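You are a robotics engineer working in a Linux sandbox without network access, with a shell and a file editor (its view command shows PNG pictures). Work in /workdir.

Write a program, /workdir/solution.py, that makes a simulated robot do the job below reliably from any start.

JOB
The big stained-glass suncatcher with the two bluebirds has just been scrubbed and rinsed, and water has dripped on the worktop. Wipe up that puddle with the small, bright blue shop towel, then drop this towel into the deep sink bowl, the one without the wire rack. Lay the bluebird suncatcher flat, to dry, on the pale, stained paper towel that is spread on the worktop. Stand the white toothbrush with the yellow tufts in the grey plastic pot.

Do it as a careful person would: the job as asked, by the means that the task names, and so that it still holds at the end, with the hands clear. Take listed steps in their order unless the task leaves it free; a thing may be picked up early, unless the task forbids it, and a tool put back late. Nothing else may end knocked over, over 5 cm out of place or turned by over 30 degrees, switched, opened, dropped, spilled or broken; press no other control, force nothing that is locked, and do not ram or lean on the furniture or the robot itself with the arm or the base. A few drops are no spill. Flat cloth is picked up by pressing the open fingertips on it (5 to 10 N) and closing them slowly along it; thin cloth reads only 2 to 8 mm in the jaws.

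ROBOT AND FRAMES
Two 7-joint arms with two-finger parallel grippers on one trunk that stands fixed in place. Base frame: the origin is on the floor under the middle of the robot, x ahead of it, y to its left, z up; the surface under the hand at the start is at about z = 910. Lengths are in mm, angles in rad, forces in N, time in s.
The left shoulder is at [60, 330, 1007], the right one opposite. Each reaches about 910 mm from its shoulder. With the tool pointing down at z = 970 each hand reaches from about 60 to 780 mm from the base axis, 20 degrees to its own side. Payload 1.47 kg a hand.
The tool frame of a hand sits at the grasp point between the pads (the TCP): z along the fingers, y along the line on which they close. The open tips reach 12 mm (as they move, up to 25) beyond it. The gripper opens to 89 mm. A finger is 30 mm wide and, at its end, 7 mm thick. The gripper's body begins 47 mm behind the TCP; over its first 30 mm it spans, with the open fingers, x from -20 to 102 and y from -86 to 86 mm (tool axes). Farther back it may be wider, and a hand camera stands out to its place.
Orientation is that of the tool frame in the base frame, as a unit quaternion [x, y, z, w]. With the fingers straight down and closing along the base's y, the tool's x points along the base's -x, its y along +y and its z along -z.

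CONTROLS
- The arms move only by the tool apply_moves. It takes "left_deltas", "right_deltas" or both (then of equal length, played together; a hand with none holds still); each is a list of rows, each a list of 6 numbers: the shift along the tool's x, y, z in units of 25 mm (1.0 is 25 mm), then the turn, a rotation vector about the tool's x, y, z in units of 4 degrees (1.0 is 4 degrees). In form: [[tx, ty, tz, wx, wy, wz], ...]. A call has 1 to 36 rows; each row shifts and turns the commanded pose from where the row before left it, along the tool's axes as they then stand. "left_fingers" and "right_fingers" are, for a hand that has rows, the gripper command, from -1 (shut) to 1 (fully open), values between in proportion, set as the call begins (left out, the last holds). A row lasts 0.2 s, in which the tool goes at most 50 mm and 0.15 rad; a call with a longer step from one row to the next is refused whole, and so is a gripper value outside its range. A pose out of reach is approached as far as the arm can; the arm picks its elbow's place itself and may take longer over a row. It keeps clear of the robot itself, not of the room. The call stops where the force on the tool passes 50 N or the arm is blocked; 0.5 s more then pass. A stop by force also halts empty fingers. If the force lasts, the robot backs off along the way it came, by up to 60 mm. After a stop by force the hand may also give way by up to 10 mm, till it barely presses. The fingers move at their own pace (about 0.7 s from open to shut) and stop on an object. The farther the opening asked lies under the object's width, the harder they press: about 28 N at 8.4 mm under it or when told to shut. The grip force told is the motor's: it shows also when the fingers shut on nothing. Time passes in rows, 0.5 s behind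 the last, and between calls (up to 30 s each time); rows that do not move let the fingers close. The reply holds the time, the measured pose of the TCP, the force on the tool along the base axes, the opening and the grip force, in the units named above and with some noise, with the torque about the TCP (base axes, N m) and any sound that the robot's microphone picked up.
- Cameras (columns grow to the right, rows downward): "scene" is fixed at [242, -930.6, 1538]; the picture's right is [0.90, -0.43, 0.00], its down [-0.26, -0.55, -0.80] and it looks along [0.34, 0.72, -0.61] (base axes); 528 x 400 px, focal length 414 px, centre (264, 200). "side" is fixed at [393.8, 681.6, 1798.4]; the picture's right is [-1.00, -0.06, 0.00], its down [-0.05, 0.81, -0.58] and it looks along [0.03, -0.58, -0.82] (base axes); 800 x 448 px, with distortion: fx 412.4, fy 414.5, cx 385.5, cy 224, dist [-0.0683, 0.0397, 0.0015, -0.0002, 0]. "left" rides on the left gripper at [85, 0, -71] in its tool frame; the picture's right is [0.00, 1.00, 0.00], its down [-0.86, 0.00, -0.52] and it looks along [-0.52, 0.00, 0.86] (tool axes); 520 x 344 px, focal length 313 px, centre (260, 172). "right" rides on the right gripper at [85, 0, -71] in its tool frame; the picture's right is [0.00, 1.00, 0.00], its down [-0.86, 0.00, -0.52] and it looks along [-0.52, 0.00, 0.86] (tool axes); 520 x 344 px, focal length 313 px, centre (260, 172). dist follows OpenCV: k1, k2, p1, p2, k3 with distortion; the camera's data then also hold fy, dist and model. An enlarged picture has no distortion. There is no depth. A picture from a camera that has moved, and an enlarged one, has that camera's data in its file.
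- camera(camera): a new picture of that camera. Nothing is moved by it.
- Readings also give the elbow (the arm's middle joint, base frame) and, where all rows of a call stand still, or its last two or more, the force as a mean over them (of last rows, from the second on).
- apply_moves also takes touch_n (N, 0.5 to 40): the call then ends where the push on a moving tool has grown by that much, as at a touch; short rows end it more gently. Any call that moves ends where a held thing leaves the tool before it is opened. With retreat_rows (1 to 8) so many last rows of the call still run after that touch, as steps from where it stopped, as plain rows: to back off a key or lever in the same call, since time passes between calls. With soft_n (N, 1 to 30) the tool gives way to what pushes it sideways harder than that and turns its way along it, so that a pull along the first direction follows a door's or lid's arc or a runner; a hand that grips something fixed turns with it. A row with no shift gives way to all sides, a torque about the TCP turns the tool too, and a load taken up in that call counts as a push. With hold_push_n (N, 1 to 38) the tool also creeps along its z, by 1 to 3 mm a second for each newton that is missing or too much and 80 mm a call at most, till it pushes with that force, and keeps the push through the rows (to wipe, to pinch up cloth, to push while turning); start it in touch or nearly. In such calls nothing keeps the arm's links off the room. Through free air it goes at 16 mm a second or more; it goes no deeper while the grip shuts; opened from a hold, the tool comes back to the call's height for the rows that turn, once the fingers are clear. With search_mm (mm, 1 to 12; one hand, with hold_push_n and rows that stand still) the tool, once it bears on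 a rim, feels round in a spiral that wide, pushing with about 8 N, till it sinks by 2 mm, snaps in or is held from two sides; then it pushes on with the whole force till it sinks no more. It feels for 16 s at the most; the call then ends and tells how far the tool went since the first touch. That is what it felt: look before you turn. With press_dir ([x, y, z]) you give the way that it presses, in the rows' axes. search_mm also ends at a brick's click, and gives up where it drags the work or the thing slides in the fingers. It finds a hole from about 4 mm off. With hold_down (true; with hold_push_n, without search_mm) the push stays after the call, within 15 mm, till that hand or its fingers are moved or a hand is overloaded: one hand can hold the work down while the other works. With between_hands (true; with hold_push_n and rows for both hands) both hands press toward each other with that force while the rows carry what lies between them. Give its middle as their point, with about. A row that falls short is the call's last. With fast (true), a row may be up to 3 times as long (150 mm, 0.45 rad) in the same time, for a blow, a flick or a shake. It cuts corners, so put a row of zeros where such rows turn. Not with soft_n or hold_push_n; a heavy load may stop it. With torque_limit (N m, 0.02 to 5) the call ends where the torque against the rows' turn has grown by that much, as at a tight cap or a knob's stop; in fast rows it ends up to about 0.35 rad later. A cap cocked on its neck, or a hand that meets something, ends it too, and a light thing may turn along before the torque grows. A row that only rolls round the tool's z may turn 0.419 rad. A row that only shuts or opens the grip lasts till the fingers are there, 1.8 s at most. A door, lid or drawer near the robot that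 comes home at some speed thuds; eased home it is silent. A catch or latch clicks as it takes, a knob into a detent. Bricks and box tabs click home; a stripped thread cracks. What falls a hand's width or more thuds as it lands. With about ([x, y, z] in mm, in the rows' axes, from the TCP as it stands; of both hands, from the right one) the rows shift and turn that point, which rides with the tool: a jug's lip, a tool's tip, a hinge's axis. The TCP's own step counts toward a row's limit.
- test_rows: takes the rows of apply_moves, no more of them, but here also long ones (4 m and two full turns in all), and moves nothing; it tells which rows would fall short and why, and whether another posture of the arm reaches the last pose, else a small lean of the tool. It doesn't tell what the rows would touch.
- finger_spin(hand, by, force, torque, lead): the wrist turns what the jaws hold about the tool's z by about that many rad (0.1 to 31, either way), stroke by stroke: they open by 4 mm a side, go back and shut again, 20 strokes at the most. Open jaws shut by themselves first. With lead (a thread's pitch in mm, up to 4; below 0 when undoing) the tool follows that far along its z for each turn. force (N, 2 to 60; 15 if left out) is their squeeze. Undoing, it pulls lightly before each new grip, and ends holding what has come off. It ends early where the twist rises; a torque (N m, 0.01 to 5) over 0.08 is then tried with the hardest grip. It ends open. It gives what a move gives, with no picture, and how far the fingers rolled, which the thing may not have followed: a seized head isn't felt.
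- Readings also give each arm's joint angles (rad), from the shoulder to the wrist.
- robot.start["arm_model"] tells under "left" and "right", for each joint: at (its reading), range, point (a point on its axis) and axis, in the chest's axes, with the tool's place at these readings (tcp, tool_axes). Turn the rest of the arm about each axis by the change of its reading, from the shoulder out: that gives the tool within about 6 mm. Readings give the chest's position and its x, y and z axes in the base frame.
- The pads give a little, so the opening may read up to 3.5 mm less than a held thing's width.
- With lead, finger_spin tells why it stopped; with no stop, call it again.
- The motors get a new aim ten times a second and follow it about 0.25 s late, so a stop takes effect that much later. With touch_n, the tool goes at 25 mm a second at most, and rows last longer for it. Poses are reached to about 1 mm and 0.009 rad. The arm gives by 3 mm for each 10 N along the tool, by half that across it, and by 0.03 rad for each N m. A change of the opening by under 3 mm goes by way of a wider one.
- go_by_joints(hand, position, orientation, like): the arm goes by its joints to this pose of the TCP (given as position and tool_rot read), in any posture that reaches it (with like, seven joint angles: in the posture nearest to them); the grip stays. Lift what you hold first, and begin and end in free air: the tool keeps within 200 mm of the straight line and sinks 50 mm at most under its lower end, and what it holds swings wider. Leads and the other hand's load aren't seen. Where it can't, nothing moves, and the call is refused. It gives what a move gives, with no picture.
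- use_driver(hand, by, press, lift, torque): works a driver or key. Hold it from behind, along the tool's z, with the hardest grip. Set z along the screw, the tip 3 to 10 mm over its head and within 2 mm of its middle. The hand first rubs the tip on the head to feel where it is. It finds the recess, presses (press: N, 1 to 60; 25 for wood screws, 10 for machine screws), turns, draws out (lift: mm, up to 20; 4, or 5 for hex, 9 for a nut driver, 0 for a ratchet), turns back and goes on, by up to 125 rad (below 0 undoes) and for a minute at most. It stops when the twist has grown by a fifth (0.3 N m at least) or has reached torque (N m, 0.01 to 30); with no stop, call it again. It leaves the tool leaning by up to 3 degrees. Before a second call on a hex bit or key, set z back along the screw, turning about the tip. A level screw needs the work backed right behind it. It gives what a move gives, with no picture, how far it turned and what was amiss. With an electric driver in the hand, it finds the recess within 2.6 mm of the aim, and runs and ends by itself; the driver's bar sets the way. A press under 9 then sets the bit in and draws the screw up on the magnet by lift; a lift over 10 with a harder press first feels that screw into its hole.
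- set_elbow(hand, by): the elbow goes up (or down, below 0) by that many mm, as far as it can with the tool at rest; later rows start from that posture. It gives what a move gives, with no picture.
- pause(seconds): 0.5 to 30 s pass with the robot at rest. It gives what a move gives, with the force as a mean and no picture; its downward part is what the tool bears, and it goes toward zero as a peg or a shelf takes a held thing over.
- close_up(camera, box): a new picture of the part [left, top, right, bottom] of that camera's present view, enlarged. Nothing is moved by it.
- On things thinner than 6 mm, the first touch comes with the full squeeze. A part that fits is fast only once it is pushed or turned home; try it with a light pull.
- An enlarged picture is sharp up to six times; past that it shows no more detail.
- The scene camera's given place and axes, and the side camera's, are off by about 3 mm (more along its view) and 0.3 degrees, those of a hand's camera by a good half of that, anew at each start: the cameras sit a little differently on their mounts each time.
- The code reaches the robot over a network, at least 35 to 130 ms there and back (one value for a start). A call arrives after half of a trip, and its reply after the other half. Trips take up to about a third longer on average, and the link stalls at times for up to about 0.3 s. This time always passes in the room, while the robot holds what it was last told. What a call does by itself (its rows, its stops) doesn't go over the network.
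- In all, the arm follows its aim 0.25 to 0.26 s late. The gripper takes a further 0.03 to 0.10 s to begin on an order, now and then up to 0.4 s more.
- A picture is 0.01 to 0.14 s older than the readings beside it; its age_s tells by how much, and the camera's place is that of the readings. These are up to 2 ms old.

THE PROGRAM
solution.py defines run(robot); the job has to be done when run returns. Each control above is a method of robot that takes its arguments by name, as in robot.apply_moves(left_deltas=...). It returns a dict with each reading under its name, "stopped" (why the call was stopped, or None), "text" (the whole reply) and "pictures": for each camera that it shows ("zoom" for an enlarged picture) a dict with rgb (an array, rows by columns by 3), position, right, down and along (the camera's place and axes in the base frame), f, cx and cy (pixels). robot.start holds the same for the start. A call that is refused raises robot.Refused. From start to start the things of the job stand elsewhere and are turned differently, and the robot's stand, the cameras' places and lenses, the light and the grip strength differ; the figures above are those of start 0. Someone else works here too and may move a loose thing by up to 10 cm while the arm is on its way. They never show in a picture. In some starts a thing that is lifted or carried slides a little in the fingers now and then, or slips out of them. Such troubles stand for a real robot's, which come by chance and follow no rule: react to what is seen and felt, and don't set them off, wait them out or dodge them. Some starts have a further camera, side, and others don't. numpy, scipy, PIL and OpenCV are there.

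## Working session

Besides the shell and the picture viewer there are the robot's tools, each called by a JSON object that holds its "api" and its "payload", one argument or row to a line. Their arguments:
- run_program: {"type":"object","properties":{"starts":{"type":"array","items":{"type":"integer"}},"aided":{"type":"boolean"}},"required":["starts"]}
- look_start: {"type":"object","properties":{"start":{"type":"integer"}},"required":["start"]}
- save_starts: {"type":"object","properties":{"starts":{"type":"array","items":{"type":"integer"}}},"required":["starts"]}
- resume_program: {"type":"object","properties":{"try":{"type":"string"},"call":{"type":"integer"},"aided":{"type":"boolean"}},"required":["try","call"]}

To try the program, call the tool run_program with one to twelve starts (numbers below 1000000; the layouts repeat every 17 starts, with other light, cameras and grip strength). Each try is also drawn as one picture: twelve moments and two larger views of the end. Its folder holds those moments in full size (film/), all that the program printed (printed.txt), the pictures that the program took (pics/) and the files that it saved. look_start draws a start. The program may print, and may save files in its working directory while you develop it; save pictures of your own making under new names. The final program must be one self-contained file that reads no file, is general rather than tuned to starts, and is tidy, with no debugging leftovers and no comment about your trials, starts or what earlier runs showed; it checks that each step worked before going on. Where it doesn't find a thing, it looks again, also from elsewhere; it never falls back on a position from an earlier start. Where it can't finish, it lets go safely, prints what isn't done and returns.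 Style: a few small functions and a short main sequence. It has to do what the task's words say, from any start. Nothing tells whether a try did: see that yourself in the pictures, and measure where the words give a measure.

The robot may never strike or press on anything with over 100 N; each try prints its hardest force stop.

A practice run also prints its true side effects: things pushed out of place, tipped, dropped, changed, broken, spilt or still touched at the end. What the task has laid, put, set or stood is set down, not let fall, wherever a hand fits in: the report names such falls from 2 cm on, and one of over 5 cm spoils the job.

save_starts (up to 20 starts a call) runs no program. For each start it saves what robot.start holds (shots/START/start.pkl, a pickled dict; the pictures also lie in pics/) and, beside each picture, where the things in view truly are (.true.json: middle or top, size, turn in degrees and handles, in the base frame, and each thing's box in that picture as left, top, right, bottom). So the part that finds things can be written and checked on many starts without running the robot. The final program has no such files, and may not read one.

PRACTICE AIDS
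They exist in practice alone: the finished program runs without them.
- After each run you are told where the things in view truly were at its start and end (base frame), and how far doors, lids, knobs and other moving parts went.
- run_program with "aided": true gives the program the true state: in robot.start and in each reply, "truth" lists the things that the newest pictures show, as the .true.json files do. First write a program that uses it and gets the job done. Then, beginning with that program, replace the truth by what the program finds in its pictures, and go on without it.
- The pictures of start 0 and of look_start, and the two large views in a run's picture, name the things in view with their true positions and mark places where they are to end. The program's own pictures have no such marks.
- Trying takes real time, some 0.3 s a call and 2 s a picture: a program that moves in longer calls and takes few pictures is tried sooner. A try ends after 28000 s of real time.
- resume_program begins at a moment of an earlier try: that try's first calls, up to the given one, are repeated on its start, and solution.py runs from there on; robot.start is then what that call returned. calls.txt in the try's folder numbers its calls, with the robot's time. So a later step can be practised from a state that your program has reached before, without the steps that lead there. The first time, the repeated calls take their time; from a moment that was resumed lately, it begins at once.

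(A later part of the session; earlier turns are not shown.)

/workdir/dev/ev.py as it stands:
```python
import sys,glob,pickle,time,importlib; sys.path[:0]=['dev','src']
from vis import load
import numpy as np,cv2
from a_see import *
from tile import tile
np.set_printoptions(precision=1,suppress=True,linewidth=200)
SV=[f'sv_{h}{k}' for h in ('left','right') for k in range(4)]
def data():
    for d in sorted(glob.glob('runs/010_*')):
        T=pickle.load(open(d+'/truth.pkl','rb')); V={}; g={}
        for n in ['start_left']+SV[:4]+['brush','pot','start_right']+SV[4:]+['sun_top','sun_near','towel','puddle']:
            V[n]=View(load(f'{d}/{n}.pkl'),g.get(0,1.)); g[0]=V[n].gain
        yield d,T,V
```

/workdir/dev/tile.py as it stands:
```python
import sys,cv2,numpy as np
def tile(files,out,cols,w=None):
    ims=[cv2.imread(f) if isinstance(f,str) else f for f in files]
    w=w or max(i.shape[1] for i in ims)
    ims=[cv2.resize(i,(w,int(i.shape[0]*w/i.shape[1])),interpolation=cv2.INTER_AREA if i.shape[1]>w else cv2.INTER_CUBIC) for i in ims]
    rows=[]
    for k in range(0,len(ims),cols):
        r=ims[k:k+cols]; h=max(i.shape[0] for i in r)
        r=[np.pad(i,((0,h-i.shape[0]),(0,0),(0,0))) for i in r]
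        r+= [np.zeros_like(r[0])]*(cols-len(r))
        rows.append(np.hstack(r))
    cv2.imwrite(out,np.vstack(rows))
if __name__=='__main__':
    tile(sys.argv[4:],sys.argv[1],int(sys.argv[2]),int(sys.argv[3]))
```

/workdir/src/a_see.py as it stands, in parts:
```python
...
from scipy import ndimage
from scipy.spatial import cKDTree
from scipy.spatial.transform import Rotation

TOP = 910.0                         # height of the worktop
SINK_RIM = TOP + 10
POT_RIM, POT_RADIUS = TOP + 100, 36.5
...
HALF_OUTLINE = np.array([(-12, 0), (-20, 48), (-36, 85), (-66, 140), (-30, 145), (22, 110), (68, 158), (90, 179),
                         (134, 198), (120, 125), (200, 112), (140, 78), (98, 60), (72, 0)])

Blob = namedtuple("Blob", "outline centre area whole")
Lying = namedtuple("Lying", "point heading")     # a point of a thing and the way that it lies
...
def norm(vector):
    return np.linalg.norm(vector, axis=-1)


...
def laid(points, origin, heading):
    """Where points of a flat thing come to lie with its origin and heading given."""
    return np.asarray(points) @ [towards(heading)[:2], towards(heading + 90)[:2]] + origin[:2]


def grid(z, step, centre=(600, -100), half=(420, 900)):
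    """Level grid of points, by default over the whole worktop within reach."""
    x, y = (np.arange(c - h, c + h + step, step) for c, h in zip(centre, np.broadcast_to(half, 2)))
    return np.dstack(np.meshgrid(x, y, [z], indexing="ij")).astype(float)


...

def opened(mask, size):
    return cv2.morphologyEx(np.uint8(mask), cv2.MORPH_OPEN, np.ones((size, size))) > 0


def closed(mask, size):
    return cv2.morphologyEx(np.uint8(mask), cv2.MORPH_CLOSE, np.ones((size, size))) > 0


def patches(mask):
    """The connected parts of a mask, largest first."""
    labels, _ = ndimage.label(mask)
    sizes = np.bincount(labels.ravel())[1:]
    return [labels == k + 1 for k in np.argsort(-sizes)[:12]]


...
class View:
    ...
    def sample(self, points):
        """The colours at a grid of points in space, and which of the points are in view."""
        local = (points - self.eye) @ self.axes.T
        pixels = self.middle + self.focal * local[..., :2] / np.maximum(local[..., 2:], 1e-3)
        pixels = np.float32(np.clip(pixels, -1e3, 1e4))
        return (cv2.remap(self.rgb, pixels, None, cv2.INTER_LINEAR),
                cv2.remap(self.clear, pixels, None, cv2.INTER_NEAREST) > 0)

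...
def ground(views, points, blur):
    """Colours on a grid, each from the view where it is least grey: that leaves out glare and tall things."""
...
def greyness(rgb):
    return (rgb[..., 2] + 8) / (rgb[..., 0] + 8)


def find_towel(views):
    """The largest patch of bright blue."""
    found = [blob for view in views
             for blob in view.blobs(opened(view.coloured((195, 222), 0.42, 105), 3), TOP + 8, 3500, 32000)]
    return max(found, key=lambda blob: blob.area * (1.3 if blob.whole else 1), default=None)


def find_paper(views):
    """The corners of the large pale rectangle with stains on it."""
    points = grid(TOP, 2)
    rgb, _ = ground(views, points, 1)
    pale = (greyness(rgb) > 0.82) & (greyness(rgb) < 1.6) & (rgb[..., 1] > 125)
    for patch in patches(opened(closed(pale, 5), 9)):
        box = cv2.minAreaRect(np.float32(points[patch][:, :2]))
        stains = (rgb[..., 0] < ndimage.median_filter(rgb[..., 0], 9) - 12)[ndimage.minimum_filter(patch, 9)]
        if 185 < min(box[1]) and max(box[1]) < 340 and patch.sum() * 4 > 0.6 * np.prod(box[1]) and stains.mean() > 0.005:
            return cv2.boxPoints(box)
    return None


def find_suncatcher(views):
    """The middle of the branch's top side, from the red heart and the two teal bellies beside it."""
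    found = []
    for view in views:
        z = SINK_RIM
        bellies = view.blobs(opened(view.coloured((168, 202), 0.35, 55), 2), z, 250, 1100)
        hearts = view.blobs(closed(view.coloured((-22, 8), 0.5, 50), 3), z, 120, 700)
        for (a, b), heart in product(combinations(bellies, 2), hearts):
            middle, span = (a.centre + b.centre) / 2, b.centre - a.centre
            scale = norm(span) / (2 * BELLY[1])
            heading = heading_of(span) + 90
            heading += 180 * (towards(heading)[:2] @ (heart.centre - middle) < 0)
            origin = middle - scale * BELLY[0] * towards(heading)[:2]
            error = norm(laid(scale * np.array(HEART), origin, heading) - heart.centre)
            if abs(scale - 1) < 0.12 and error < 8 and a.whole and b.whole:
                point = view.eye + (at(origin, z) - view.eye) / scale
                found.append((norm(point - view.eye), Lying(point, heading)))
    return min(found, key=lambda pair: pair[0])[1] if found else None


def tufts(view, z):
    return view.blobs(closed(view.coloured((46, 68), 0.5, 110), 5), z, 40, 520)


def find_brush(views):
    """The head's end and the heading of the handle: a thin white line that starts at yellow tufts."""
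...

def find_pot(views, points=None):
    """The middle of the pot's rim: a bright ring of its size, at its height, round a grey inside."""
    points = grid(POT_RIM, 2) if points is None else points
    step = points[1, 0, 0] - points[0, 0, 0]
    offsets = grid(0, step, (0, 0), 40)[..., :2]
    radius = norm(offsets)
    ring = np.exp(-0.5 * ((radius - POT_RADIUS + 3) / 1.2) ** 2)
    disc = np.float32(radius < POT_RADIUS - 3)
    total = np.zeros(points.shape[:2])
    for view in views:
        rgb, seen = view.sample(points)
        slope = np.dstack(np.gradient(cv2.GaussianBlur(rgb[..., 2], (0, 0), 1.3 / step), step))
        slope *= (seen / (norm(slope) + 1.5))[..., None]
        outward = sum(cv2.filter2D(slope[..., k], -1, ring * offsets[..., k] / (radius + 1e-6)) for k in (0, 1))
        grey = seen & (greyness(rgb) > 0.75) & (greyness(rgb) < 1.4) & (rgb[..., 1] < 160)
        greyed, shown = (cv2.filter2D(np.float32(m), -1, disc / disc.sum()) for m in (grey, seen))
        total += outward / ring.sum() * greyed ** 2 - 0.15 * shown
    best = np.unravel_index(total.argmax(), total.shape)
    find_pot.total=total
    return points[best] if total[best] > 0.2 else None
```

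View /workdir/view/a.png

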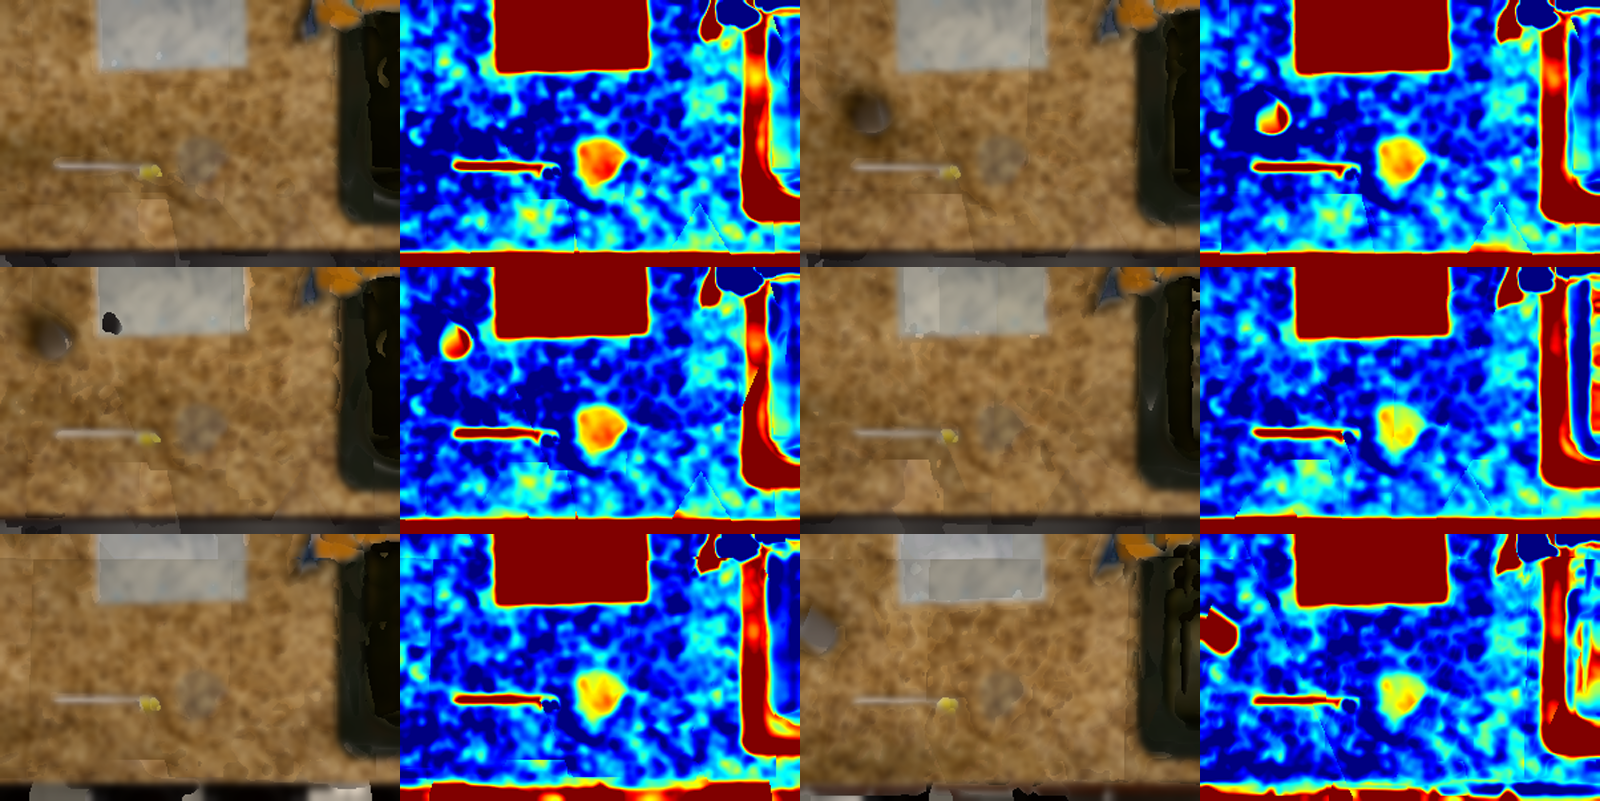

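```bash
cd /workdir; cat > dev/t11.py <<'E'
from ev import *
out=[]
for d,T,V in data():
    if d[-2:] not in ('17','24','31','33'): continue
    S=[V[n] for n in SV]
    P=grid(SINK_RIM,2,(600,-500),(420,500))
    rgb,c=ground(S,P,2.5)
    busy=np.full(P.shape[:2],np.inf)
    for v in S:
        im,seen=v.sample(P); g=np.sqrt(im.max(-1).clip(0))
        e=cv2.GaussianBlur(np.abs(g-cv2.GaussianBlur(g,(0,0),2)),(0,0),8)
        busy=np.where(ndimage.minimum_filter(seen,13),np.minimum(busy,e),busy)
    busy[np.isinf(busy)]=0
    bare=(rgb[...,0]>75)&(greyness(rgb)<0.7)&(rgb[...,1]<0.88*rgb[...,0])&(rgb[...,1]>0.6*rgb[...,0])&(greyness(rgb)>0.25)
    out+=[np.uint8(np.clip(rgb[::-1,::-1,::-1],0,255)),cv2.applyColorMap(np.uint8(np.clip((busy[::-1,::-1])*300,0,255)),cv2.COLORMAP_JET),np.uint8(np.dstack([bare,bare,rgb.max(-1)<55])[::-1,::-1]*255)]
tile(out,'view/a.png',6,300)
E
python dev/t11.py
```

```text
(no output)
```

View /workdir/view/a.png

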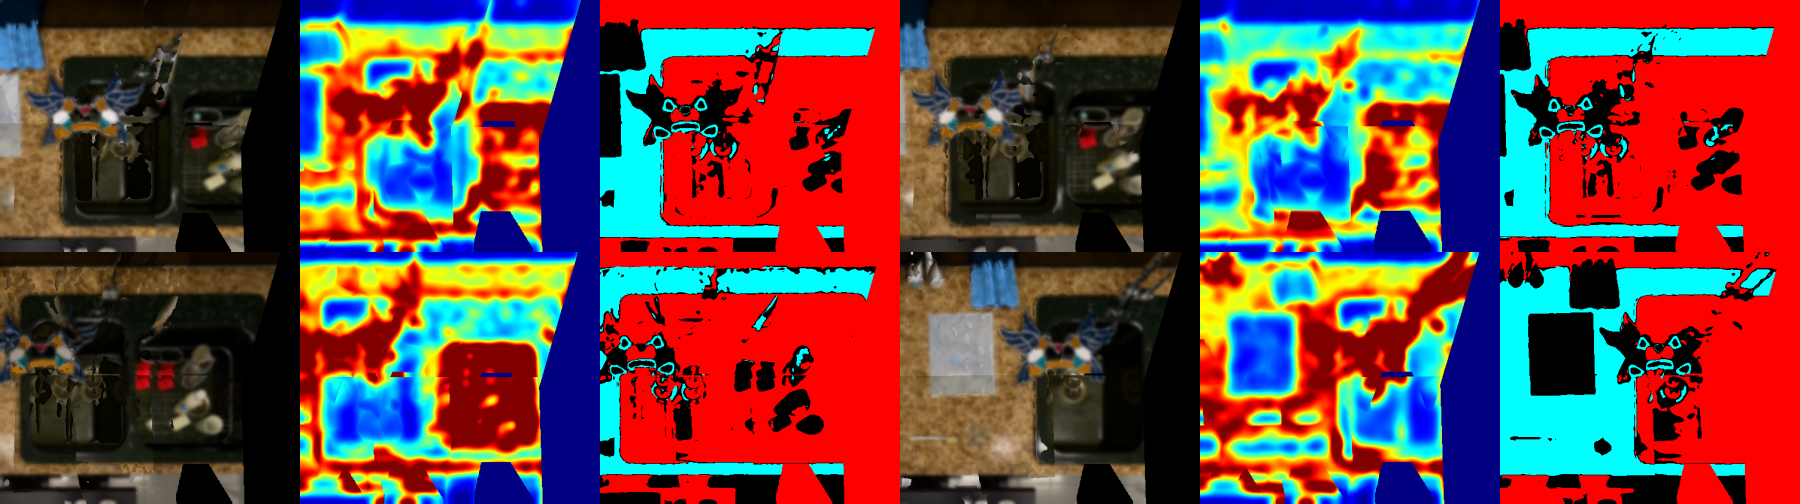

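```bash
cd /workdir; for i in 2 4 5 7 8; do echo "--- e$i"; cat dev/e$i.py; done; echo; cut -c1-260 runs/003_start0/printed.txt | tail -14; cut -c1-260 runs/008_start0/printed.txt | tail -22
```

```text
--- e2
def truth(b,name):
    for t in b.last.get('truth',[]):
        if t['name']==name: print('   TRUTH',{k:v for k,v in t.items() if k not in('box','own_corners')})
def run(robot):
    b=B(robot)
    b.joints('left',[420,230,1100],lean(-35,65))
    b.joints('right',[400,-250,1200],lean(0,31))
    b.go('right',[([600,-100,1100],lean(10,42))]); b.call('pause',seconds=1); b.say('right','pause')
    b.go('right',[([600,-100,1100],lean(10,42))]); b.call('pause',seconds=1); b.say('right','pause')
    b.go('right',[([826,-65,970],lean(5,42))],fingers=opening(70),wait=2)
    b.go('right',[([826,-65,950],lean(5,42))],wait=2)
    b.pic('right','r0'); b.pic('left','l0')
    b.go('right',[([826,-65,905],None)],step=4,touch_n=5)
    b.call('pause',seconds=0.5); b.say('right','pause')
    b.pic('left','l1')
    for w in (55,40,25,10,0):
        b.go('right',[],wait=3,fingers=opening(w),hold_push_n=7,press_dir=[float(x) for x in b.pose('right')[1].T@[0,0,-1]])
    b.pic('right','r1'); b.pic('left','l2')
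    p,R=b.pose('right')
    b.go('right',[(p+[-10,0,40],None),(p+[-60,0,180],None)],step=15,wait=2)
    b.call('camera',camera='left'); truth(b,'shop towel')
    b.pic('right','r2'); b.pic('scene','s2')
    b.go('right',[([600,-60,1100],lean(10,0))],step=25,wait=2)
    b.call('camera',camera='left'); truth(b,'shop towel')
    b.pic('right','r3'); b.pic('scene','s3')
--- e4
def run(robot):
    b=B(robot)
    b.joints('left',[380,260,1180],lean(-90,50))
    b.go('left',[([400,150,1130],None)],wait=1)
    Z=[110,50,370,222]
    b.pic('left','l0',Z)
    R=lean(0,25)
    def away(n):
        p=b.cmd['right'][0]
        b.go('right',[(p+[0,0,60],None),([350,-170,1030],None)],step=20)
        b.pic('left',n,Z); truth(b,'yellow tufted toothbrush')
    def touch(x,y):
        b.go('right',[([x,y,1030],R),([x,y,955],R)],step=25,wait=1)
        b.go('right',[([x,y,905],None)],step=4,touch_n=4)
        b.go('right',[],wait=2,hold_push_n=6,press_dir=down(b,'right'))
    def stroke(pts):
        z=b.cmd['right'][0][2]
        b.go('right',[([x,y,z],None) for x,y in pts],step=10,hold_push_n=6,press_dir=down(b,'right'))
    touch(300,-30); stroke([(400,-30)]); b.pic('left','l1a',Z); away('l1')
    touch(300,-5); stroke([(400,-5)]); b.pic('left','l2a',Z); away('l2')
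    touch(300,20); stroke([(400,20)]); b.pic('left','l3a',Z); away('l3')
--- e5
def fine(b,h,p,R,**k):
    b.go(h,[(p,R)],wait=1,**k)
    for i in range(2):
        e=np.array(p)-b.pose(h)[0]
        if np.linalg.norm(e)<0.7: break
        b.go(h,[(b.cmd[h][0]+e,None)],wait=1)
def run(robot):
    b=B(robot)
    b.go('left',[([400,230,1130],lean(-60,70))],wait=1)
    b.go('right',[([390,-390,1030],lean(0,10)),([390,-390,840],None)],step=25,wait=1)
    b.pic('right','r0')
    b.go('right',[],wait=4,fingers=1)
    b.pic('right','r1')
    b.go('right',[([390,-390,1050],None),([420,-330,1100],lean(0,31))],step=25,wait=1)
    b.pic('right','r2'); truth(b,'shop towel')
    R=lean(-88,25); g=np.array([625.5,-283.3,0])
    b.go('right',[([450,-250,1080],lean(-45,25)),([625,-283,1020],R)],step=30,wait=1)
    b.pic('right','r3')
    fine(b,'right',g+[0,6,955],R)
    b.pic('right','r4'); b.pic('scene','s4')
    b.go('right',[(b.cmd['right'][0]+[0,0,-27],None)],step=4,touch_n=3,wait=1)
    b.pic('right','r5')
    b.go('right',[],wait=5,fingers=-1)
    b.pic('right','r6'); truth(b,'bluebird suncatcher')
    b.go('right',[(b.cmd['right'][0]+[0,0,30],None)],step=5,wait=3)
    b.call('camera',camera='right'); truth(b,'bluebird suncatcher')
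    b.call('pause',seconds=2); b.say('right')
    b.pic('scene','s5')
--- e7
def run(robot):
    b=B(robot)
    b.go('right',[([420,-200,1200],lean(20,50))],wait=1)
    T=40; R=lean(89,T)
    print(robot.test_rows(left_deltas=b.rows('left',[([380,200,1130],lean(0,31)),([346,110,1030],R),([346,110,940],R)],400,1))['text'])
    b.go('left',[([380,200,1130],lean(0,31)),([346,110,1030],R)],fingers=opening(36),wait=1)
    b.pic('left','l0')
    corner=R@[-15,0,24]
    g=np.array([349,112,911.5])-corner
    b.go('left',[(g+[0,0,25],R)],step=20); b.go('left',[(g+[0,0,8],R)],step=5,wait=1)
    b.pic('left','l1')
    b.go('left',[(g-[0,0,8],R)],step=3,touch_n=3)
    b.go('left',[(b.cmd['left'][0]+[0,0,2.5],R)],step=3)
    b.go('left',[],wait=5,fingers=-1)
    p0=b.pose('left')[0]
    b.go('left',[(b.cmd['left'][0]+[0,0,30],R)],step=8,wait=1)
    b.pic('left','l2'); b.call('camera',camera='scene'); truth(b,'yellow tufted toothbrush')
    end=R.T@(np.array([347.4,219.5,916])-p0); print('end in tool',end)
    Q=Rot.from_euler('z',110,degrees=True).as_matrix()@Rot.from_rotvec(-np.pi/2*unit([np.sin(np.radians(89)),-np.cos(np.radians(89)),0])).as_matrix()@R
    print(Q.round(2))
    top=np.array([373,447,1040])-Q@end
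    way=[([346,130,1100],R),([350,300,1170],Rot.from_rotvec(-np.pi/2*unit([1,0,0])).as_matrix()@R),(top,Q)]
    print(robot.test_rows(left_deltas=b.rows('left',way+[(top-[0,0,125],Q)],400,1))['text'])
    b.go('left',way,step=25,turn=0.09,wait=1)
    b.pic('left','l3'); b.call('camera',camera='side'); truth(b,'yellow tufted toothbrush')
    b.go('left',[(top-[0,0,110],Q)],step=10,touch_n=4)
    b.go('left',[(top-[0,0,135],Q)],step=3,touch_n=2.5)
    b.pic('left','l4'); b.call('camera',camera='side'); truth(b,'yellow tufted toothbrush')
    b.go('left',[],wait=4,fingers=opening(30))
    b.pic('left','l5')
    b.go('left',[(b.cmd['left'][0]-Q[:,2]*70,Q),(b.cmd['left'][0]-Q[:,2]*70+[0,0,80],Q)],step=12,wait=2)
    b.pic('left','l6'); b.call('camera',camera='side'); truth(b,'yellow tufted toothbrush')
--- e8
HOME=[-0.1,-0.8,0.2,2.1,0.1,1.25,0.1]
def run(robot):
    b=B(robot); T={}
    def note(out):
        for t in out.get('truth',[]): T[t['name']+('_top' if 'top' in t else '')]=t
    def pic(h,n):
        out=robot.camera(camera=h); note(out); pickle.dump(out['pictures'][h],open(n+'.pkl','wb'))
    note(robot.start)
    for h in ('left','right'): pickle.dump(robot.start['pictures'][h],open('start_'+h+'.pkl','wb'))
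    def cam_at(h,c,R): b.go(h,[(np.array(c)-R@[85,0,-71],R)],wait=1)
    for h,s in (('left',1),('right',-1)):
        b.joints(h,[400,s*300,1250],lean(0,31),HOME)
    for h,s in (('left',1),('right',-1)):
        for k,(x,y,t) in enumerate([(490,130,52),(380,130,29),(380,430,29),(490,430,52)]):
            cam_at(h,[x,s*y,1390],lean(0,t)); pic(h,f'sv_{h}{k}')
        b.go(h,[([380,s*430,1250],lean(0,31))])
    c=np.array(T['bluebird suncatcher']['centre']); o=c-[663,-282,923]; o[2]=0
    h='right'
    cam_at(h,o+[600,-282,1290],lean(0,40)); pic(h,'sun_top')
    b.go(h,[(o+[560,-250,1100],lean(-45,25)),(o+[595,-284,1020],lean(-88,25))],wait=1); pic(h,'sun_near')
    b.go(h,[(o+[450,-200,1150],lean(0,31))])
    if o[1]>90:
        b.go(h,[([380,-430,1250],lean(0,31))]); h='left'
    cam_at(h,o+[700,-64,1200],lean(0,55)); pic(h,'towel')
    cam_at(h,o+[470,0,1180],lean(0,10)); pic(h,'puddle')
    if h=='right': b.go(h,[([380,-430,1250],lean(0,31))]); h='left'
    cam_at(h,o+[440,140,1190],lean(0,15)); pic(h,'brush')
    p=np.array(T['brush pot']['centre']); p[2]=1260; p[0]=max(p[0]-30,340)
    cam_at(h,p,lean(0,31)); pic(h,'pot')
    pickle.dump(T,open('truth.pkl','wb'))

pause t 11.7 right [ 600.1 -100.8 1100.1] z [ 0.66  0.12 -0.75] F [-0.5, 0.7, 0.2] T [-0.02, 0.04, 0.02] w 88.8 g 0.1 q [-0.74 -0.23  1.11  2.08  0.07  0.45  0.21] el [58.2, -266.6, 1299.9] STOP: None
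go t 14.3 right [824.9 -67.7 968.4] z [ 0.66  0.06 -0.75] F [-0.4, -0.5, -0.3] T [0.01, 0.01, 0.01] w 70.2 g 0.0 q [-2.35 -0.93  2.43  1.16  0.56  0.52  0.04] el [266.2, -170.2, 1148.3] STOP: None
go t 15.5 right [825.  -66.2 951.8] z [ 0.67  0.06 -0.74] F [-0.4, 1.0, 0.1] T [0.0, 0.02, -0.03] w 70.2 g 0.0 q [-2.36 -0.94  2.46  1.18  0.54  0.46  0.05] el [268.2, -171.0, 1145.6] STOP: None
go t 17.7 right [826.8 -63.9 935.1] z [ 0.67  0.06 -0.74] F [-0.2, 0.4, 1.2] T [-0.02, -0.01, 0.02] w 70.2 g 0.3 q [-2.36 -0.97  2.47  1.18  0.56  0.44  0.04] el [271.7, -166.5, 1139.0] STOP: stopped in row 7 (right hand): the force on the tool changed by as m
pause t 18.8 right [826.3 -64.8 935.2] z [ 0.67  0.06 -0.74] F [0.2, -0.1, 0.7] T [0.03, -0.01, 0.04] w 70.2 g 0.5 q [-2.36 -0.97  2.47  1.18  0.56  0.44  0.04] el [270.9, -166.2, 1141.1] STOP: None
go t 20.5 right [827.2 -64.1 937. ] z [ 0.68  0.06 -0.73] F [0.2, -0.1, 7.0] T [0.0, -0.02, 0.02] w 54.5 g 0.9 q [-2.36 -0.97  2.47  1.19  0.56  0.42  0.04] el [267.5, -164.0, 1136.7] STOP: None
go t 22.1 right [827.1 -63.4 938.7] z [ 0.68  0.05 -0.73] F [-1.1, -0.4, 7.8] T [0.04, 0.02, -0.01] w 38.7 g 1.7 q [-2.35 -0.97  2.46  1.18  0.56  0.43  0.05] el [271.8, -166.0, 1135.9] STOP: None
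go t 23.7 right [827.5 -64.5 939.6] z [ 0.68  0.05 -0.73] F [-0.9, -0.9, 7.3] T [0.04, -0.05, -0.03] w 24.5 g 0.5 q [-2.35 -0.97  2.46  1.18  0.56  0.43  0.05] el [267.6, -164.7, 1138.8] STOP: None
go t 25.3 right [827.3 -64.1 939.5] z [ 0.68  0.06 -0.73] F [-0.2, -0.3, 6.8] T [0.02, -0.07, 0.0] w 9.8 g 1.2 q [-2.35 -0.97  2.46  1.19  0.56  0.43  0.04] el [267.6, -164.7, 1138.8] STOP: None
go t 31.3 right [827.5 -65.  939.2] z [ 0.67  0.06 -0.74] F [-0.8, -0.8, 6.6] T [-0.05, -0.03, -0.01] w 2.6 g 10.6 q [-2.36 -0.97  2.46  1.18  0.56  0.44  0.04] el [271.2, -167.8, 1138.1] STOP: None
go t 35.0 right [ 770.3  -63.3 1113.7] z [ 0.67  0.06 -0.74] F [0.0, -0.1, -0.2] T [0.02, -0.02, -0.03] w 2.3 g 10.0 q [-2.18 -0.67  2.28  1.22  0.43  0.73  0.11] el [209.3, -180.6, 1215.0] STOP: None
   TRUTH {'name': 'shop towel', 'centre': [806.0, -62.0, 1090.0], 'corners': [[858.0, -130.0, 1088.0], [871.0, 1.0, 1085.0], [738.0, -23.0, 1090.0], [742.0, -111.0, 1074.0]], 'top_z': 1112.0, 'lies_open': 0.53}
go t 37.7 right [ 598.9  -58.8 1100.3] z [ 0.   -0.01 -1.  ] F [0.2, 0.4, 0.1] T [0.01, 0.01, -0.02] w 2.3 g 9.5 q [-2.28 -0.64  2.37  0.88  0.44  1.75  0.1 ] el [219.4, -197.5, 1220.2] STOP: None
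   TRUTH {'name': 'shop towel', 'centre': [610.0, -59.0, 1059.0], 'corners': [[649.0, 4.0, 1007.0], [560.0, -23.0, 1105.0], [559.0, -111.0, 1097.0], [658.0, -122.0, 1029.0]], 'top_z': 1117.0, 'lies_open': 0.4}
every row is in reach
go t 131.8 left [ 345.1  110.6 1029.4] z [ 0.01  0.64 -0.76] F [0.2, -1.0, -0.5] T [0.0, -0.01, 0.01] w 35.5 g 0.0 q [-0.96 -1.13  1.28  1.89  0.36  1.78  1.64] el [-46.8, 89.5, 1143.6] STOP: 
go t 133.3 left [347.7 108.4 965.9] z [ 0.01  0.65 -0.76] F [-0.4, 0.0, 0.2] T [-0.02, 0.01, -0.01] w 35.5 g 0.1 q [-0.94 -1.18  1.38  2.    0.45  1.67  1.68] el [-52.8, 83.1, 1125.6] STOP: 
go t 134.9 left [348.3 108.8 947. ] z [ 0.01  0.64 -0.76] F [-0.4, 0.5, -0.3] T [-0.01, -0.01, 0.03] w 35.5 g 0.0 q [-0.94 -1.2   1.41  2.02  0.48  1.64  1.69] el [-59.8, 82.6, 1120.8] STOP: 
go t 136.7 left [348.6 108.1 938.6] z [ 0.01  0.64 -0.76] F [0.1, 0.3, -0.2] T [0.0, -0.03, 0.01] w 35.5 g 0.1 q [-0.94 -1.2   1.43  2.03  0.49  1.63  1.7 ] el [-58.9, 78.9, 1119.4] STOP: stopped in row 6 (left hand): the force on the tool changed by as much
go t 137.5 left [349.7 108.4 940.5] z [ 0.01  0.64 -0.76] F [-0.3, -0.2, 0.2] T [0.01, 0.01, 0.03] w 35.5 g 0.0 q [-0.94 -1.2   1.43  2.03  0.48  1.63  1.7 ] el [-55.8, 79.8, 1118.3] STOP: 
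go t 139.5 left [349.8 108.5 941.4] z [ 0.01  0.64 -0.76] F [0.1, 0.1, 1.1] T [-0.02, 0.04, 0.0] w 5.9 g 26.8 q [-0.94 -1.2   1.43  2.03  0.48  1.63  1.7 ] el [-55.8, 79.8, 1118.3] STOP: 
go t 141.1 left [348.9 108.2 971.5] z [ 0.01  0.64 -0.76] F [-0.3, 0.2, 0.1] T [-0.01, -0.01, 0.0] w 5.9 g 26.8 q [-0.95 -1.18  1.38  1.98  0.44  1.68  1.68] el [-53.7, 83.4, 1129.8] STOP: 
   TRUTH {'name': 'yellow tufted toothbrush', 'centre': [345.0, 140.0, 945.0], 'size': [12.0, 18.0, 159.0], 'yaw': -105.0, 'tilt': 89, 'foot_top_z': [939.0, 952.0]}
end in tool [68.65909091 -4.33685158 90.76916301]
[[-0.61 -0.33  0.72]
 [-0.21  0.95  0.25]
 [-0.77 -0.   -0.64]]
every row is in reach
go t 152.0 left [ 347.7  442.1 1149.1] z [ 0.72  0.25 -0.65] F [0.7, 0.2, 0.0] T [0.02, 0.0, -0.01] w 5.9 g 26.6 q [-1.44 -1.48  0.36  2.66  1.06  1.36  2.27] el [40.8, 43.6, 1083.1] STOP: 
   TRUTH {'name': 'yellow tufted toothbrush', 'centre': [373.0, 446.0, 1117.0], 'size': [12.0, 18.0, 159.0], 'yaw': 19.0, 'tilt': 1, 'foot_top_z': [1037.0, 1197.0]}
go t 157.2 left [ 347.   442.1 1039. ] z [ 0.72  0.25 -0.65] F [0.7, -0.8, 0.4] T [-0.02, 0.01, 0.01] w 5.9 g 27.1 q [-1.4  -1.78  0.59  2.98  1.31  1.38  2.22] el [39.2, 32.3, 988.6] STOP: 
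go t 159.6 left [ 347.1  442.3 1027.6] z [ 0.72  0.25 -0.65] F [0.5, 0.2, -0.6] T [0.0, 0.01, 0.03] w 5.9 g 26.8 q [-1.38 -1.8   0.63  3.01  1.35  1.37  2.23] el [33.5, 37.3, 981.8] STOP: 
   TRUTH {'name': 'yellow tufted toothbrush', 'centre': [373.0, 447.0, 996.0], 'size': [12.0, 18.0, 159.0], 'yaw': 19.0, 'tilt': 1, 'foot_top_z': [916.0, 1075.0]}
go t 161.4 left [ 347.2  442.2 1027.7] z [ 0.72  0.25 -0.65] F [0.2, 0.3, -0.2] T [-0.01, 0.0, -0.01] w 29.5 g 0.0 q [-1.38 -1.8   0.63  3.01  1.35  1.37  2.23] el [33.5, 37.3, 981.8] STOP: 
go t 165.1 left [ 296.9  424.6 1151.9] z [ 0.72  0.25 -0.64] F [0.3, 0.9, 0.2] T [-0.01, -0.01, -0.02] w 29.5 g 0.0 q [-1.54 -1.61  0.19  2.68  0.97  1.58  2.23] el [61.9, 37.5, 1045.3] STOP: 
   TRUTH {'name': 'yellow tufted toothbrush', 'centre': [383.0, 433.0, 982.0], 'size': [12.0, 18.0, 159.0], 'yaw': 13.0, 'tilt': 29, 'foot_top_z': [908.0, 1057.0]}
```

```bash
cd /workdir; python - <<'E'
s=open('src/a_see.py').read()
s=s.replace("    find_pot.total=total\n","")
s=s.replace("z, 250, 1100)","z, 550, 1500)").replace("z, 120, 700)","z, 250, 800)")
i=s.index("def find_paper"); j=s.index("def find_suncatcher")
s=s[:i]+'''def find_paper(views, cover):
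    """The corners of the large pale rectangle with stains on it. The outline cover may hide a part of it."""
    points = grid(TOP, 2)
    rgb, _ = ground(views, points, 1)
    hidden = inside(cover, points)
    pale = opened(closed((greyness(rgb) > 0.82) & (greyness(rgb) < 1.6) & (rgb[..., 1] > 125) & ~hidden, 5), 7)
    stained = rgb[..., 0] < cv2.medianBlur(np.uint8(np.clip(rgb[..., 0], 0, 255)), 9) - 12.0
    for patch in patches(pale | closed(pale | hidden, 5) & ndimage.maximum_filter(hidden, 5)):
        sheet = ndimage.minimum_filter(patch & pale, 7)
        if sheet.sum() * 4 > 8000 and stained[sheet].mean() > 0.005:
            box = cv2.minAreaRect(np.float32(points[patch & pale][:, :2]))
            if 185 < min(box[1]) and max(box[1]) < 340:
                return cv2.boxPoints(box)
    return None


'''+s[j:]
s=s.replace('''def opened(mask, size):''','''def inside(outline, points):
    """Which points of a level grid lie inside the outline, if there is one."""
    mask = np.zeros(points.shape[:2], np.uint8)
    if outline is not None:
        cells = (outline - points[0, 0, :2]) / (points[1, 0, 0] - points[0, 0, 0])
        cv2.fillPoly(mask, [np.int32(np.round(cells[:, ::-1]))], 1)
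    return mask > 0


def opened(mask, size):''')
s=s.replace('''def find_pot(views, points=None):''','''def find_pot(views, points, allowed=True):''').replace("    points = grid(POT_RIM, 2) if points is None else points\n","")
s=s.replace("    best = np.unravel_index(total.argmax(), total.shape)\n    return points[best] if total[best] > 0.2 else None","    total *= allowed\n    best = np.unravel_index(total.argmax(), total.shape)\n    return points[best] if total[best] > 0.15 else None")
s=s.replace('''from scipy.spatial import cKDTree\n''','')
s=s.replace('''(134, 198), (120, 125), (200, 112), (140, 78), (98, 60), (72, 0)])
''','''(134, 198), (120, 125), (200, 112), (140, 78), (98, 60), (72, 0)])
OUTLINE = np.vstack([HALF_OUTLINE, HALF_OUTLINE[-2:0:-1] * (1, -1)])
''')
s+='''

def find_water(points, rgb):
    """The points of the largest patch where the worktop looks greyer and no brighter, or none."""
    wet = (greyness(rgb) > 0.52) & (greyness(rgb) < 0.75) & (rgb[..., 0] > 100) & (rgb[..., 0] < 140)
    found = patches(opened(wet, 7))
    return points[found[0]][:, :2] if found else None


def find_bowl(views, sink):
    """The middle of the plainest stretch of the sink: a rack, a rim or a thing lying across shows many edges."""
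    points = grid(SINK_RIM, 2)
    edges = np.full(points.shape[:2], np.inf)
    for view in views:
        rgb, seen = view.sample(points)
        shade = np.sqrt(rgb.max(-1))
        detail = cv2.GaussianBlur(np.abs(shade - cv2.GaussianBlur(shade, (0, 0), 2)), (0, 0), 8)
        edges = np.where(ndimage.minimum_filter(seen, 13), np.minimum(edges, detail), edges)
    room = 2 * ndimage.distance_transform_edt(inside(sink, points) & (edges < 0.5))
    return points[room > room.max() - 10].mean(0) if room.max() > 55 else None


def tufts_over(views, pot):
    """Whether the yellow tufts are seen at one place above the pot from two sides."""
    points = np.vstack([grid(z, 5, pot[:2], 75) for z in POT_RIM + np.arange(15, 80, 5)])
    votes = np.zeros(points.shape[:2], int)
    for view in views:
        shadows = view.eye + (points - view.eye) * (POT_RIM + 40 - view.eye[2]) / (points[..., 2:] - view.eye[2])
        votes += sum(norm(shadows[..., :2] - blob.centre) < 9 for blob in tufts(view, POT_RIM + 40)) > 0
    return votes.max() >= 2


class Scene:
    """What a round of pictures from high up shows. A thing that is not found is None."""

    def __init__(self, views):
        self.views, self.points = views, grid(TOP, 2)
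        rgb, count = ground(views, self.points, 2.5)
        red, green = rgb[..., 0], rgb[..., 1]
        self.bare = (red > 70) & (green > 0.6 * red) & (green < 0.9 * red) & (abs(greyness(rgb) - 0.48) < 0.2)
        dark = patches(opened((rgb.max(-1) < 60) & (count > 0), 13))
        dark = [self.points[patch][:, :2] for patch in dark if 350 < self.points[patch][:, 0].mean() < 850]
        self.sink = cv2.convexHull(np.float32(dark[0]))[:, 0] if dark else None
        on_worktop = (ndimage.uniform_filter(np.float32(self.bare), 71) > 0.3) & ~inside(self.sink, self.points)
        self.pot = find_pot(views, grid(POT_RIM, 2), on_worktop)
        self.towel, self.brush, self.suncatcher = find_towel(views), find_brush(views), find_suncatcher(views)
        self.glass = self.suncatcher and laid(OUTLINE, *self.suncatcher)
        self.paper = find_paper(views, self.glass)
        open_floor = ndimage.uniform_filter(np.float32(self.bare), 61) > 0.75
        open_floor &= True if self.pot is None else norm(self.points[..., :2] - self.pot[:2]) > 55
        self.puddle = find_water(self.points, rgb * open_floor[..., None])

    def tall_things(self):
        """Upright cylinders (x, y, radius, top): the tap, which arches over the back of the sink, and the pot."""
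        things = []
        if self.sink is not None:
            front, side = self.sink[:, 0].min(), self.sink[:, 1].max()
            things += [(front + x, side - 266, 35, TOP + 390) for x in range(320, 540, 30)]
        if self.pot is not None:
            things.append((*self.pot[:2], POT_RADIUS, POT_RIM))
        return things
'''
open('src/a_see.py','w').write(s)
E
cat > dev/t12.py <<'E'
from ev import *
out=[]
for d,T,V in data():
    S=[V[n] for n in SV]; o=(np.array(T['bluebird suncatcher']['centre'])-[663,-282,923])[:2]
    t=time.time(); s=Scene(S); b=find_bowl(S,s.sink); t=time.time()-t
    print(d[-2:],'sink',s.sink.min(0)-o,s.sink.max(0)-o,'bowl',None if b is None else b[:2]-o,'pot',None if s.pot is None else s.pot[:2]-T['brush pot']['centre'][:2],'paper',None if s.paper is None else s.paper.mean(0)-o,'pud',None if s.puddle is None else (s.puddle.min(0)-o,s.puddle.max(0)-o,len(s.puddle)*4), tufts_over(S,s.pot),round(t,1))
    im=np.uint8(np.dstack([s.bare]*3)*120); 
    im[inside(s.sink,s.points)]+=np.uint8([100,0,0]); im[inside(s.glass,s.points)]+=np.uint8([0,0,100]); im[inside(s.paper,s.points)]+=np.uint8([0,100,0])
    out.append(im[::-1,::-1].copy())
tile(out,'view/a.png',3,560)
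E
python dev/t12.py
```

```text
17 sink [ 264. -892.] [ 840. -206.] bowl [ 425.3 -391.6] pot [-1. -1.] paper [635.9  44.9] pud (array([302., -30.]), array([398.,  34.]), 4208) False 2.1
18 sink [ 266. -850.] [ 838. -206.] bowl [ 418.8 -355.8] pot [-1. -2.] paper [635.6  43.9] pud (array([324., -34.]), array([390.,  18.]), 2508) False 2.1
19 sink [ 264. -886.] [ 836. -206.] bowl [ 422.9 -394.8] pot [-3.  1.] paper [634.   44.9] pud (array([302., -24.]), array([394.,  34.]), 3296) False 2.1
20 sink [ 262. -882.] [ 834. -208.] bowl [ 426.7 -390. ] pot [-382. -672.] paper [635.8  44.5] pud (array([302., -28.]), array([398.,  34.]), 3696) False 1.8
22 sink [ 264. -886.] [ 840. -206.] bowl [ 427.4 -390.9] pot [0. 1.] paper [637.8  46.4] pud (array([304., -24.]), array([396.,  34.]), 3304) False 1.8
24 sink [ 264. -938.] [ 840. -208.] bowl [ 434.  -365.3] pot [-3. -1.] paper [636.   43.7] pud (array([322., -56.]), array([394.,  30.]), 4808) False 2.1
26 sink [ 266. -836.] [ 836. -206.] bowl [ 425.7 -399.2] pot [ 2. -2.] paper [637.4  44.9] pud (array([320., -36.]), array([392.,  38.]), 2900) False 2.2
27 sink [ 266. -838.] [ 842. -206.] bowl [ 422.6 -396.8] pot [ 0. -3.] paper [637.3  45.4] pud (array([328., -34.]), array([392.,   8.]), 2208) False 2.1
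28 sink [ 266. -900.] [ 840. -206.] bowl [ 417.3 -386.7] pot [-1. -2.] paper [636.7  45. ] pud (array([326.,  -4.]), array([394.,  32.]), 1984) False 2.0
30 sink [ 262. -834.] [ 838. -206.] bowl [ 427.1 -386.9] pot [ 0. -1.] paper [636.1  45.3] pud (array([316., -30.]), array([388.,  32.]), 2516) False 2.0
31 sink [  264. -1042.] [ 842. -210.] bowl [ 426.1 -370.7] pot [-2. -4.] paper [634.2  41.6] pud (array([322., -40.]), array([388.,  26.]), 3272) False 1.6
33 sink [ 264. -648.] [ 834. -204.] bowl [ 410.2 -444.7] pot [-1. -1.] paper [633.9  45.7] pud (array([322., -38.]), array([390.,  32.]), 3680) False 1.9
```

View /workdir/view/a.png

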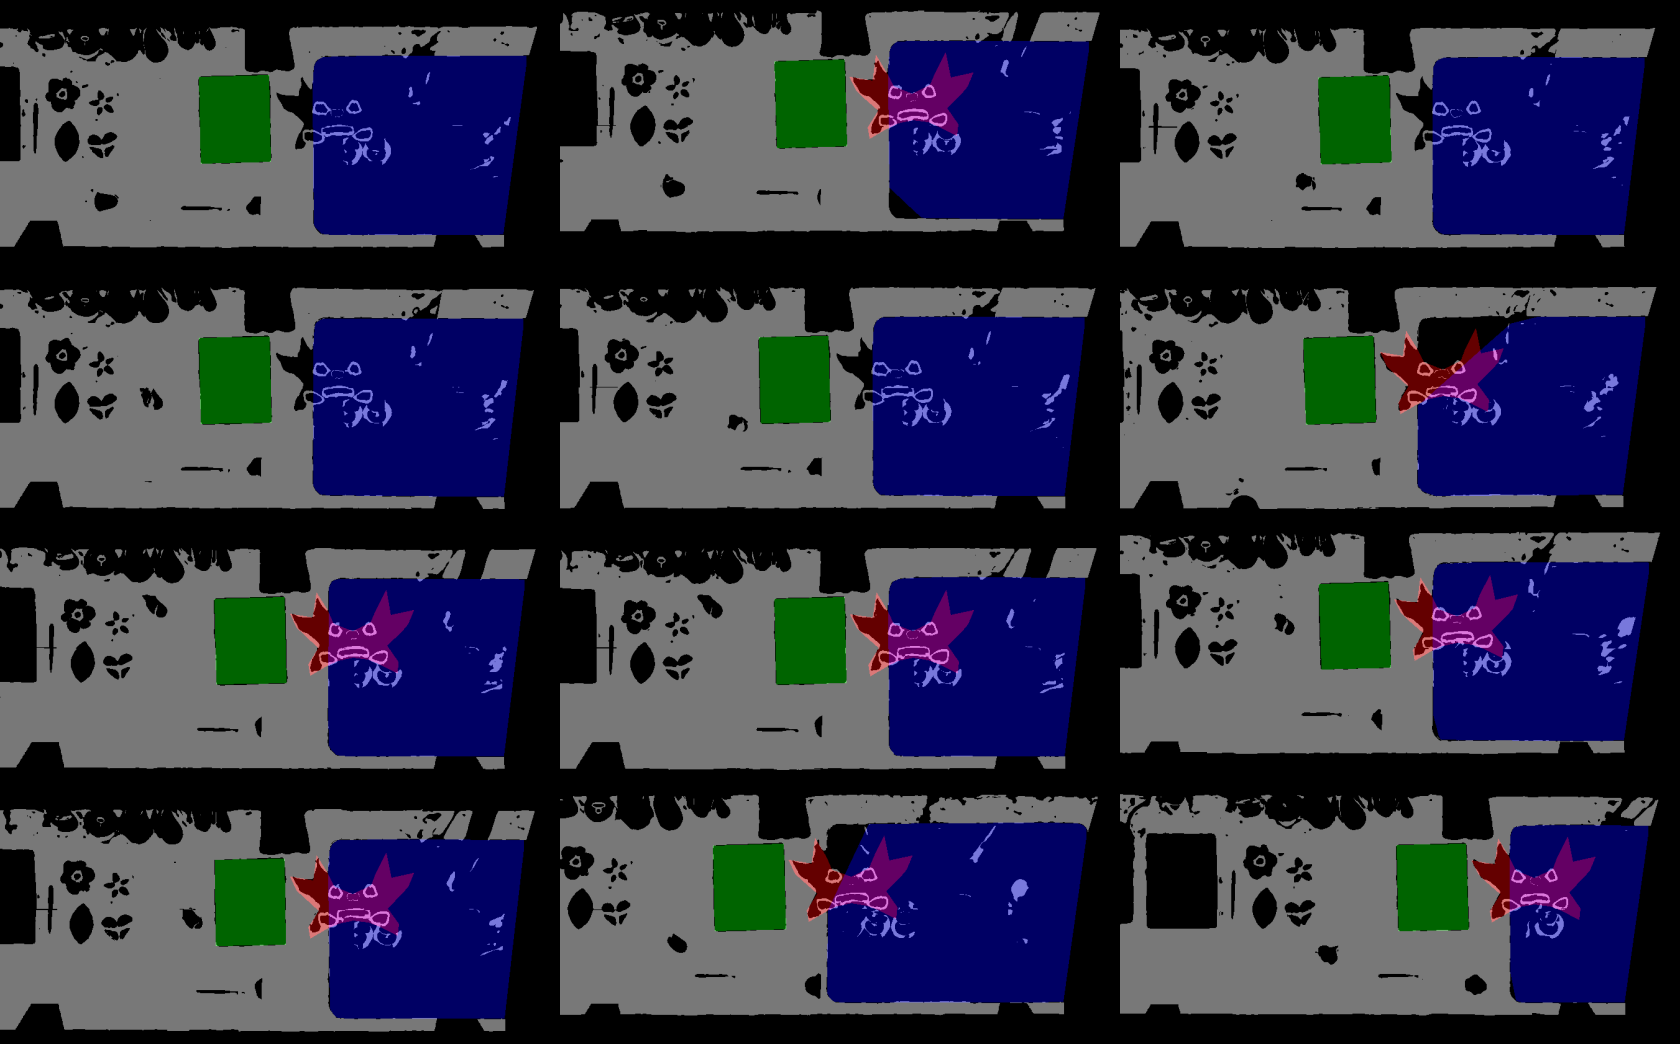

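```bash
cd /workdir; grep -n "allowed" src/a_see.py; cat > dev/t13.py <<'E'
from ev import *
for d,T,V in data():
    if d[-2:]!='20': continue
    S=[V[n] for n in SV]; s=Scene(S)
    u=ndimage.uniform_filter(np.float32(s.bare), 71); k=norm(s.points[...,:2]-[182,-370]).argmin(); print(u.flat[k], s.bare[:50,365].astype(int))
E
python dev/t13.py
```

```text
228:def find_pot(views, points, allowed=True):
244:    total *= allowed
0.3727435 [0 0 0 0 0 0 0 0 0 0 0 0 0 0 0 0 0 0 0 0 0 0 1 1 1 1 1 1 1 1 1 1 1 1 1 1 1 1 1 1 1 1 0 0 0 0 0 0 0 0]
```

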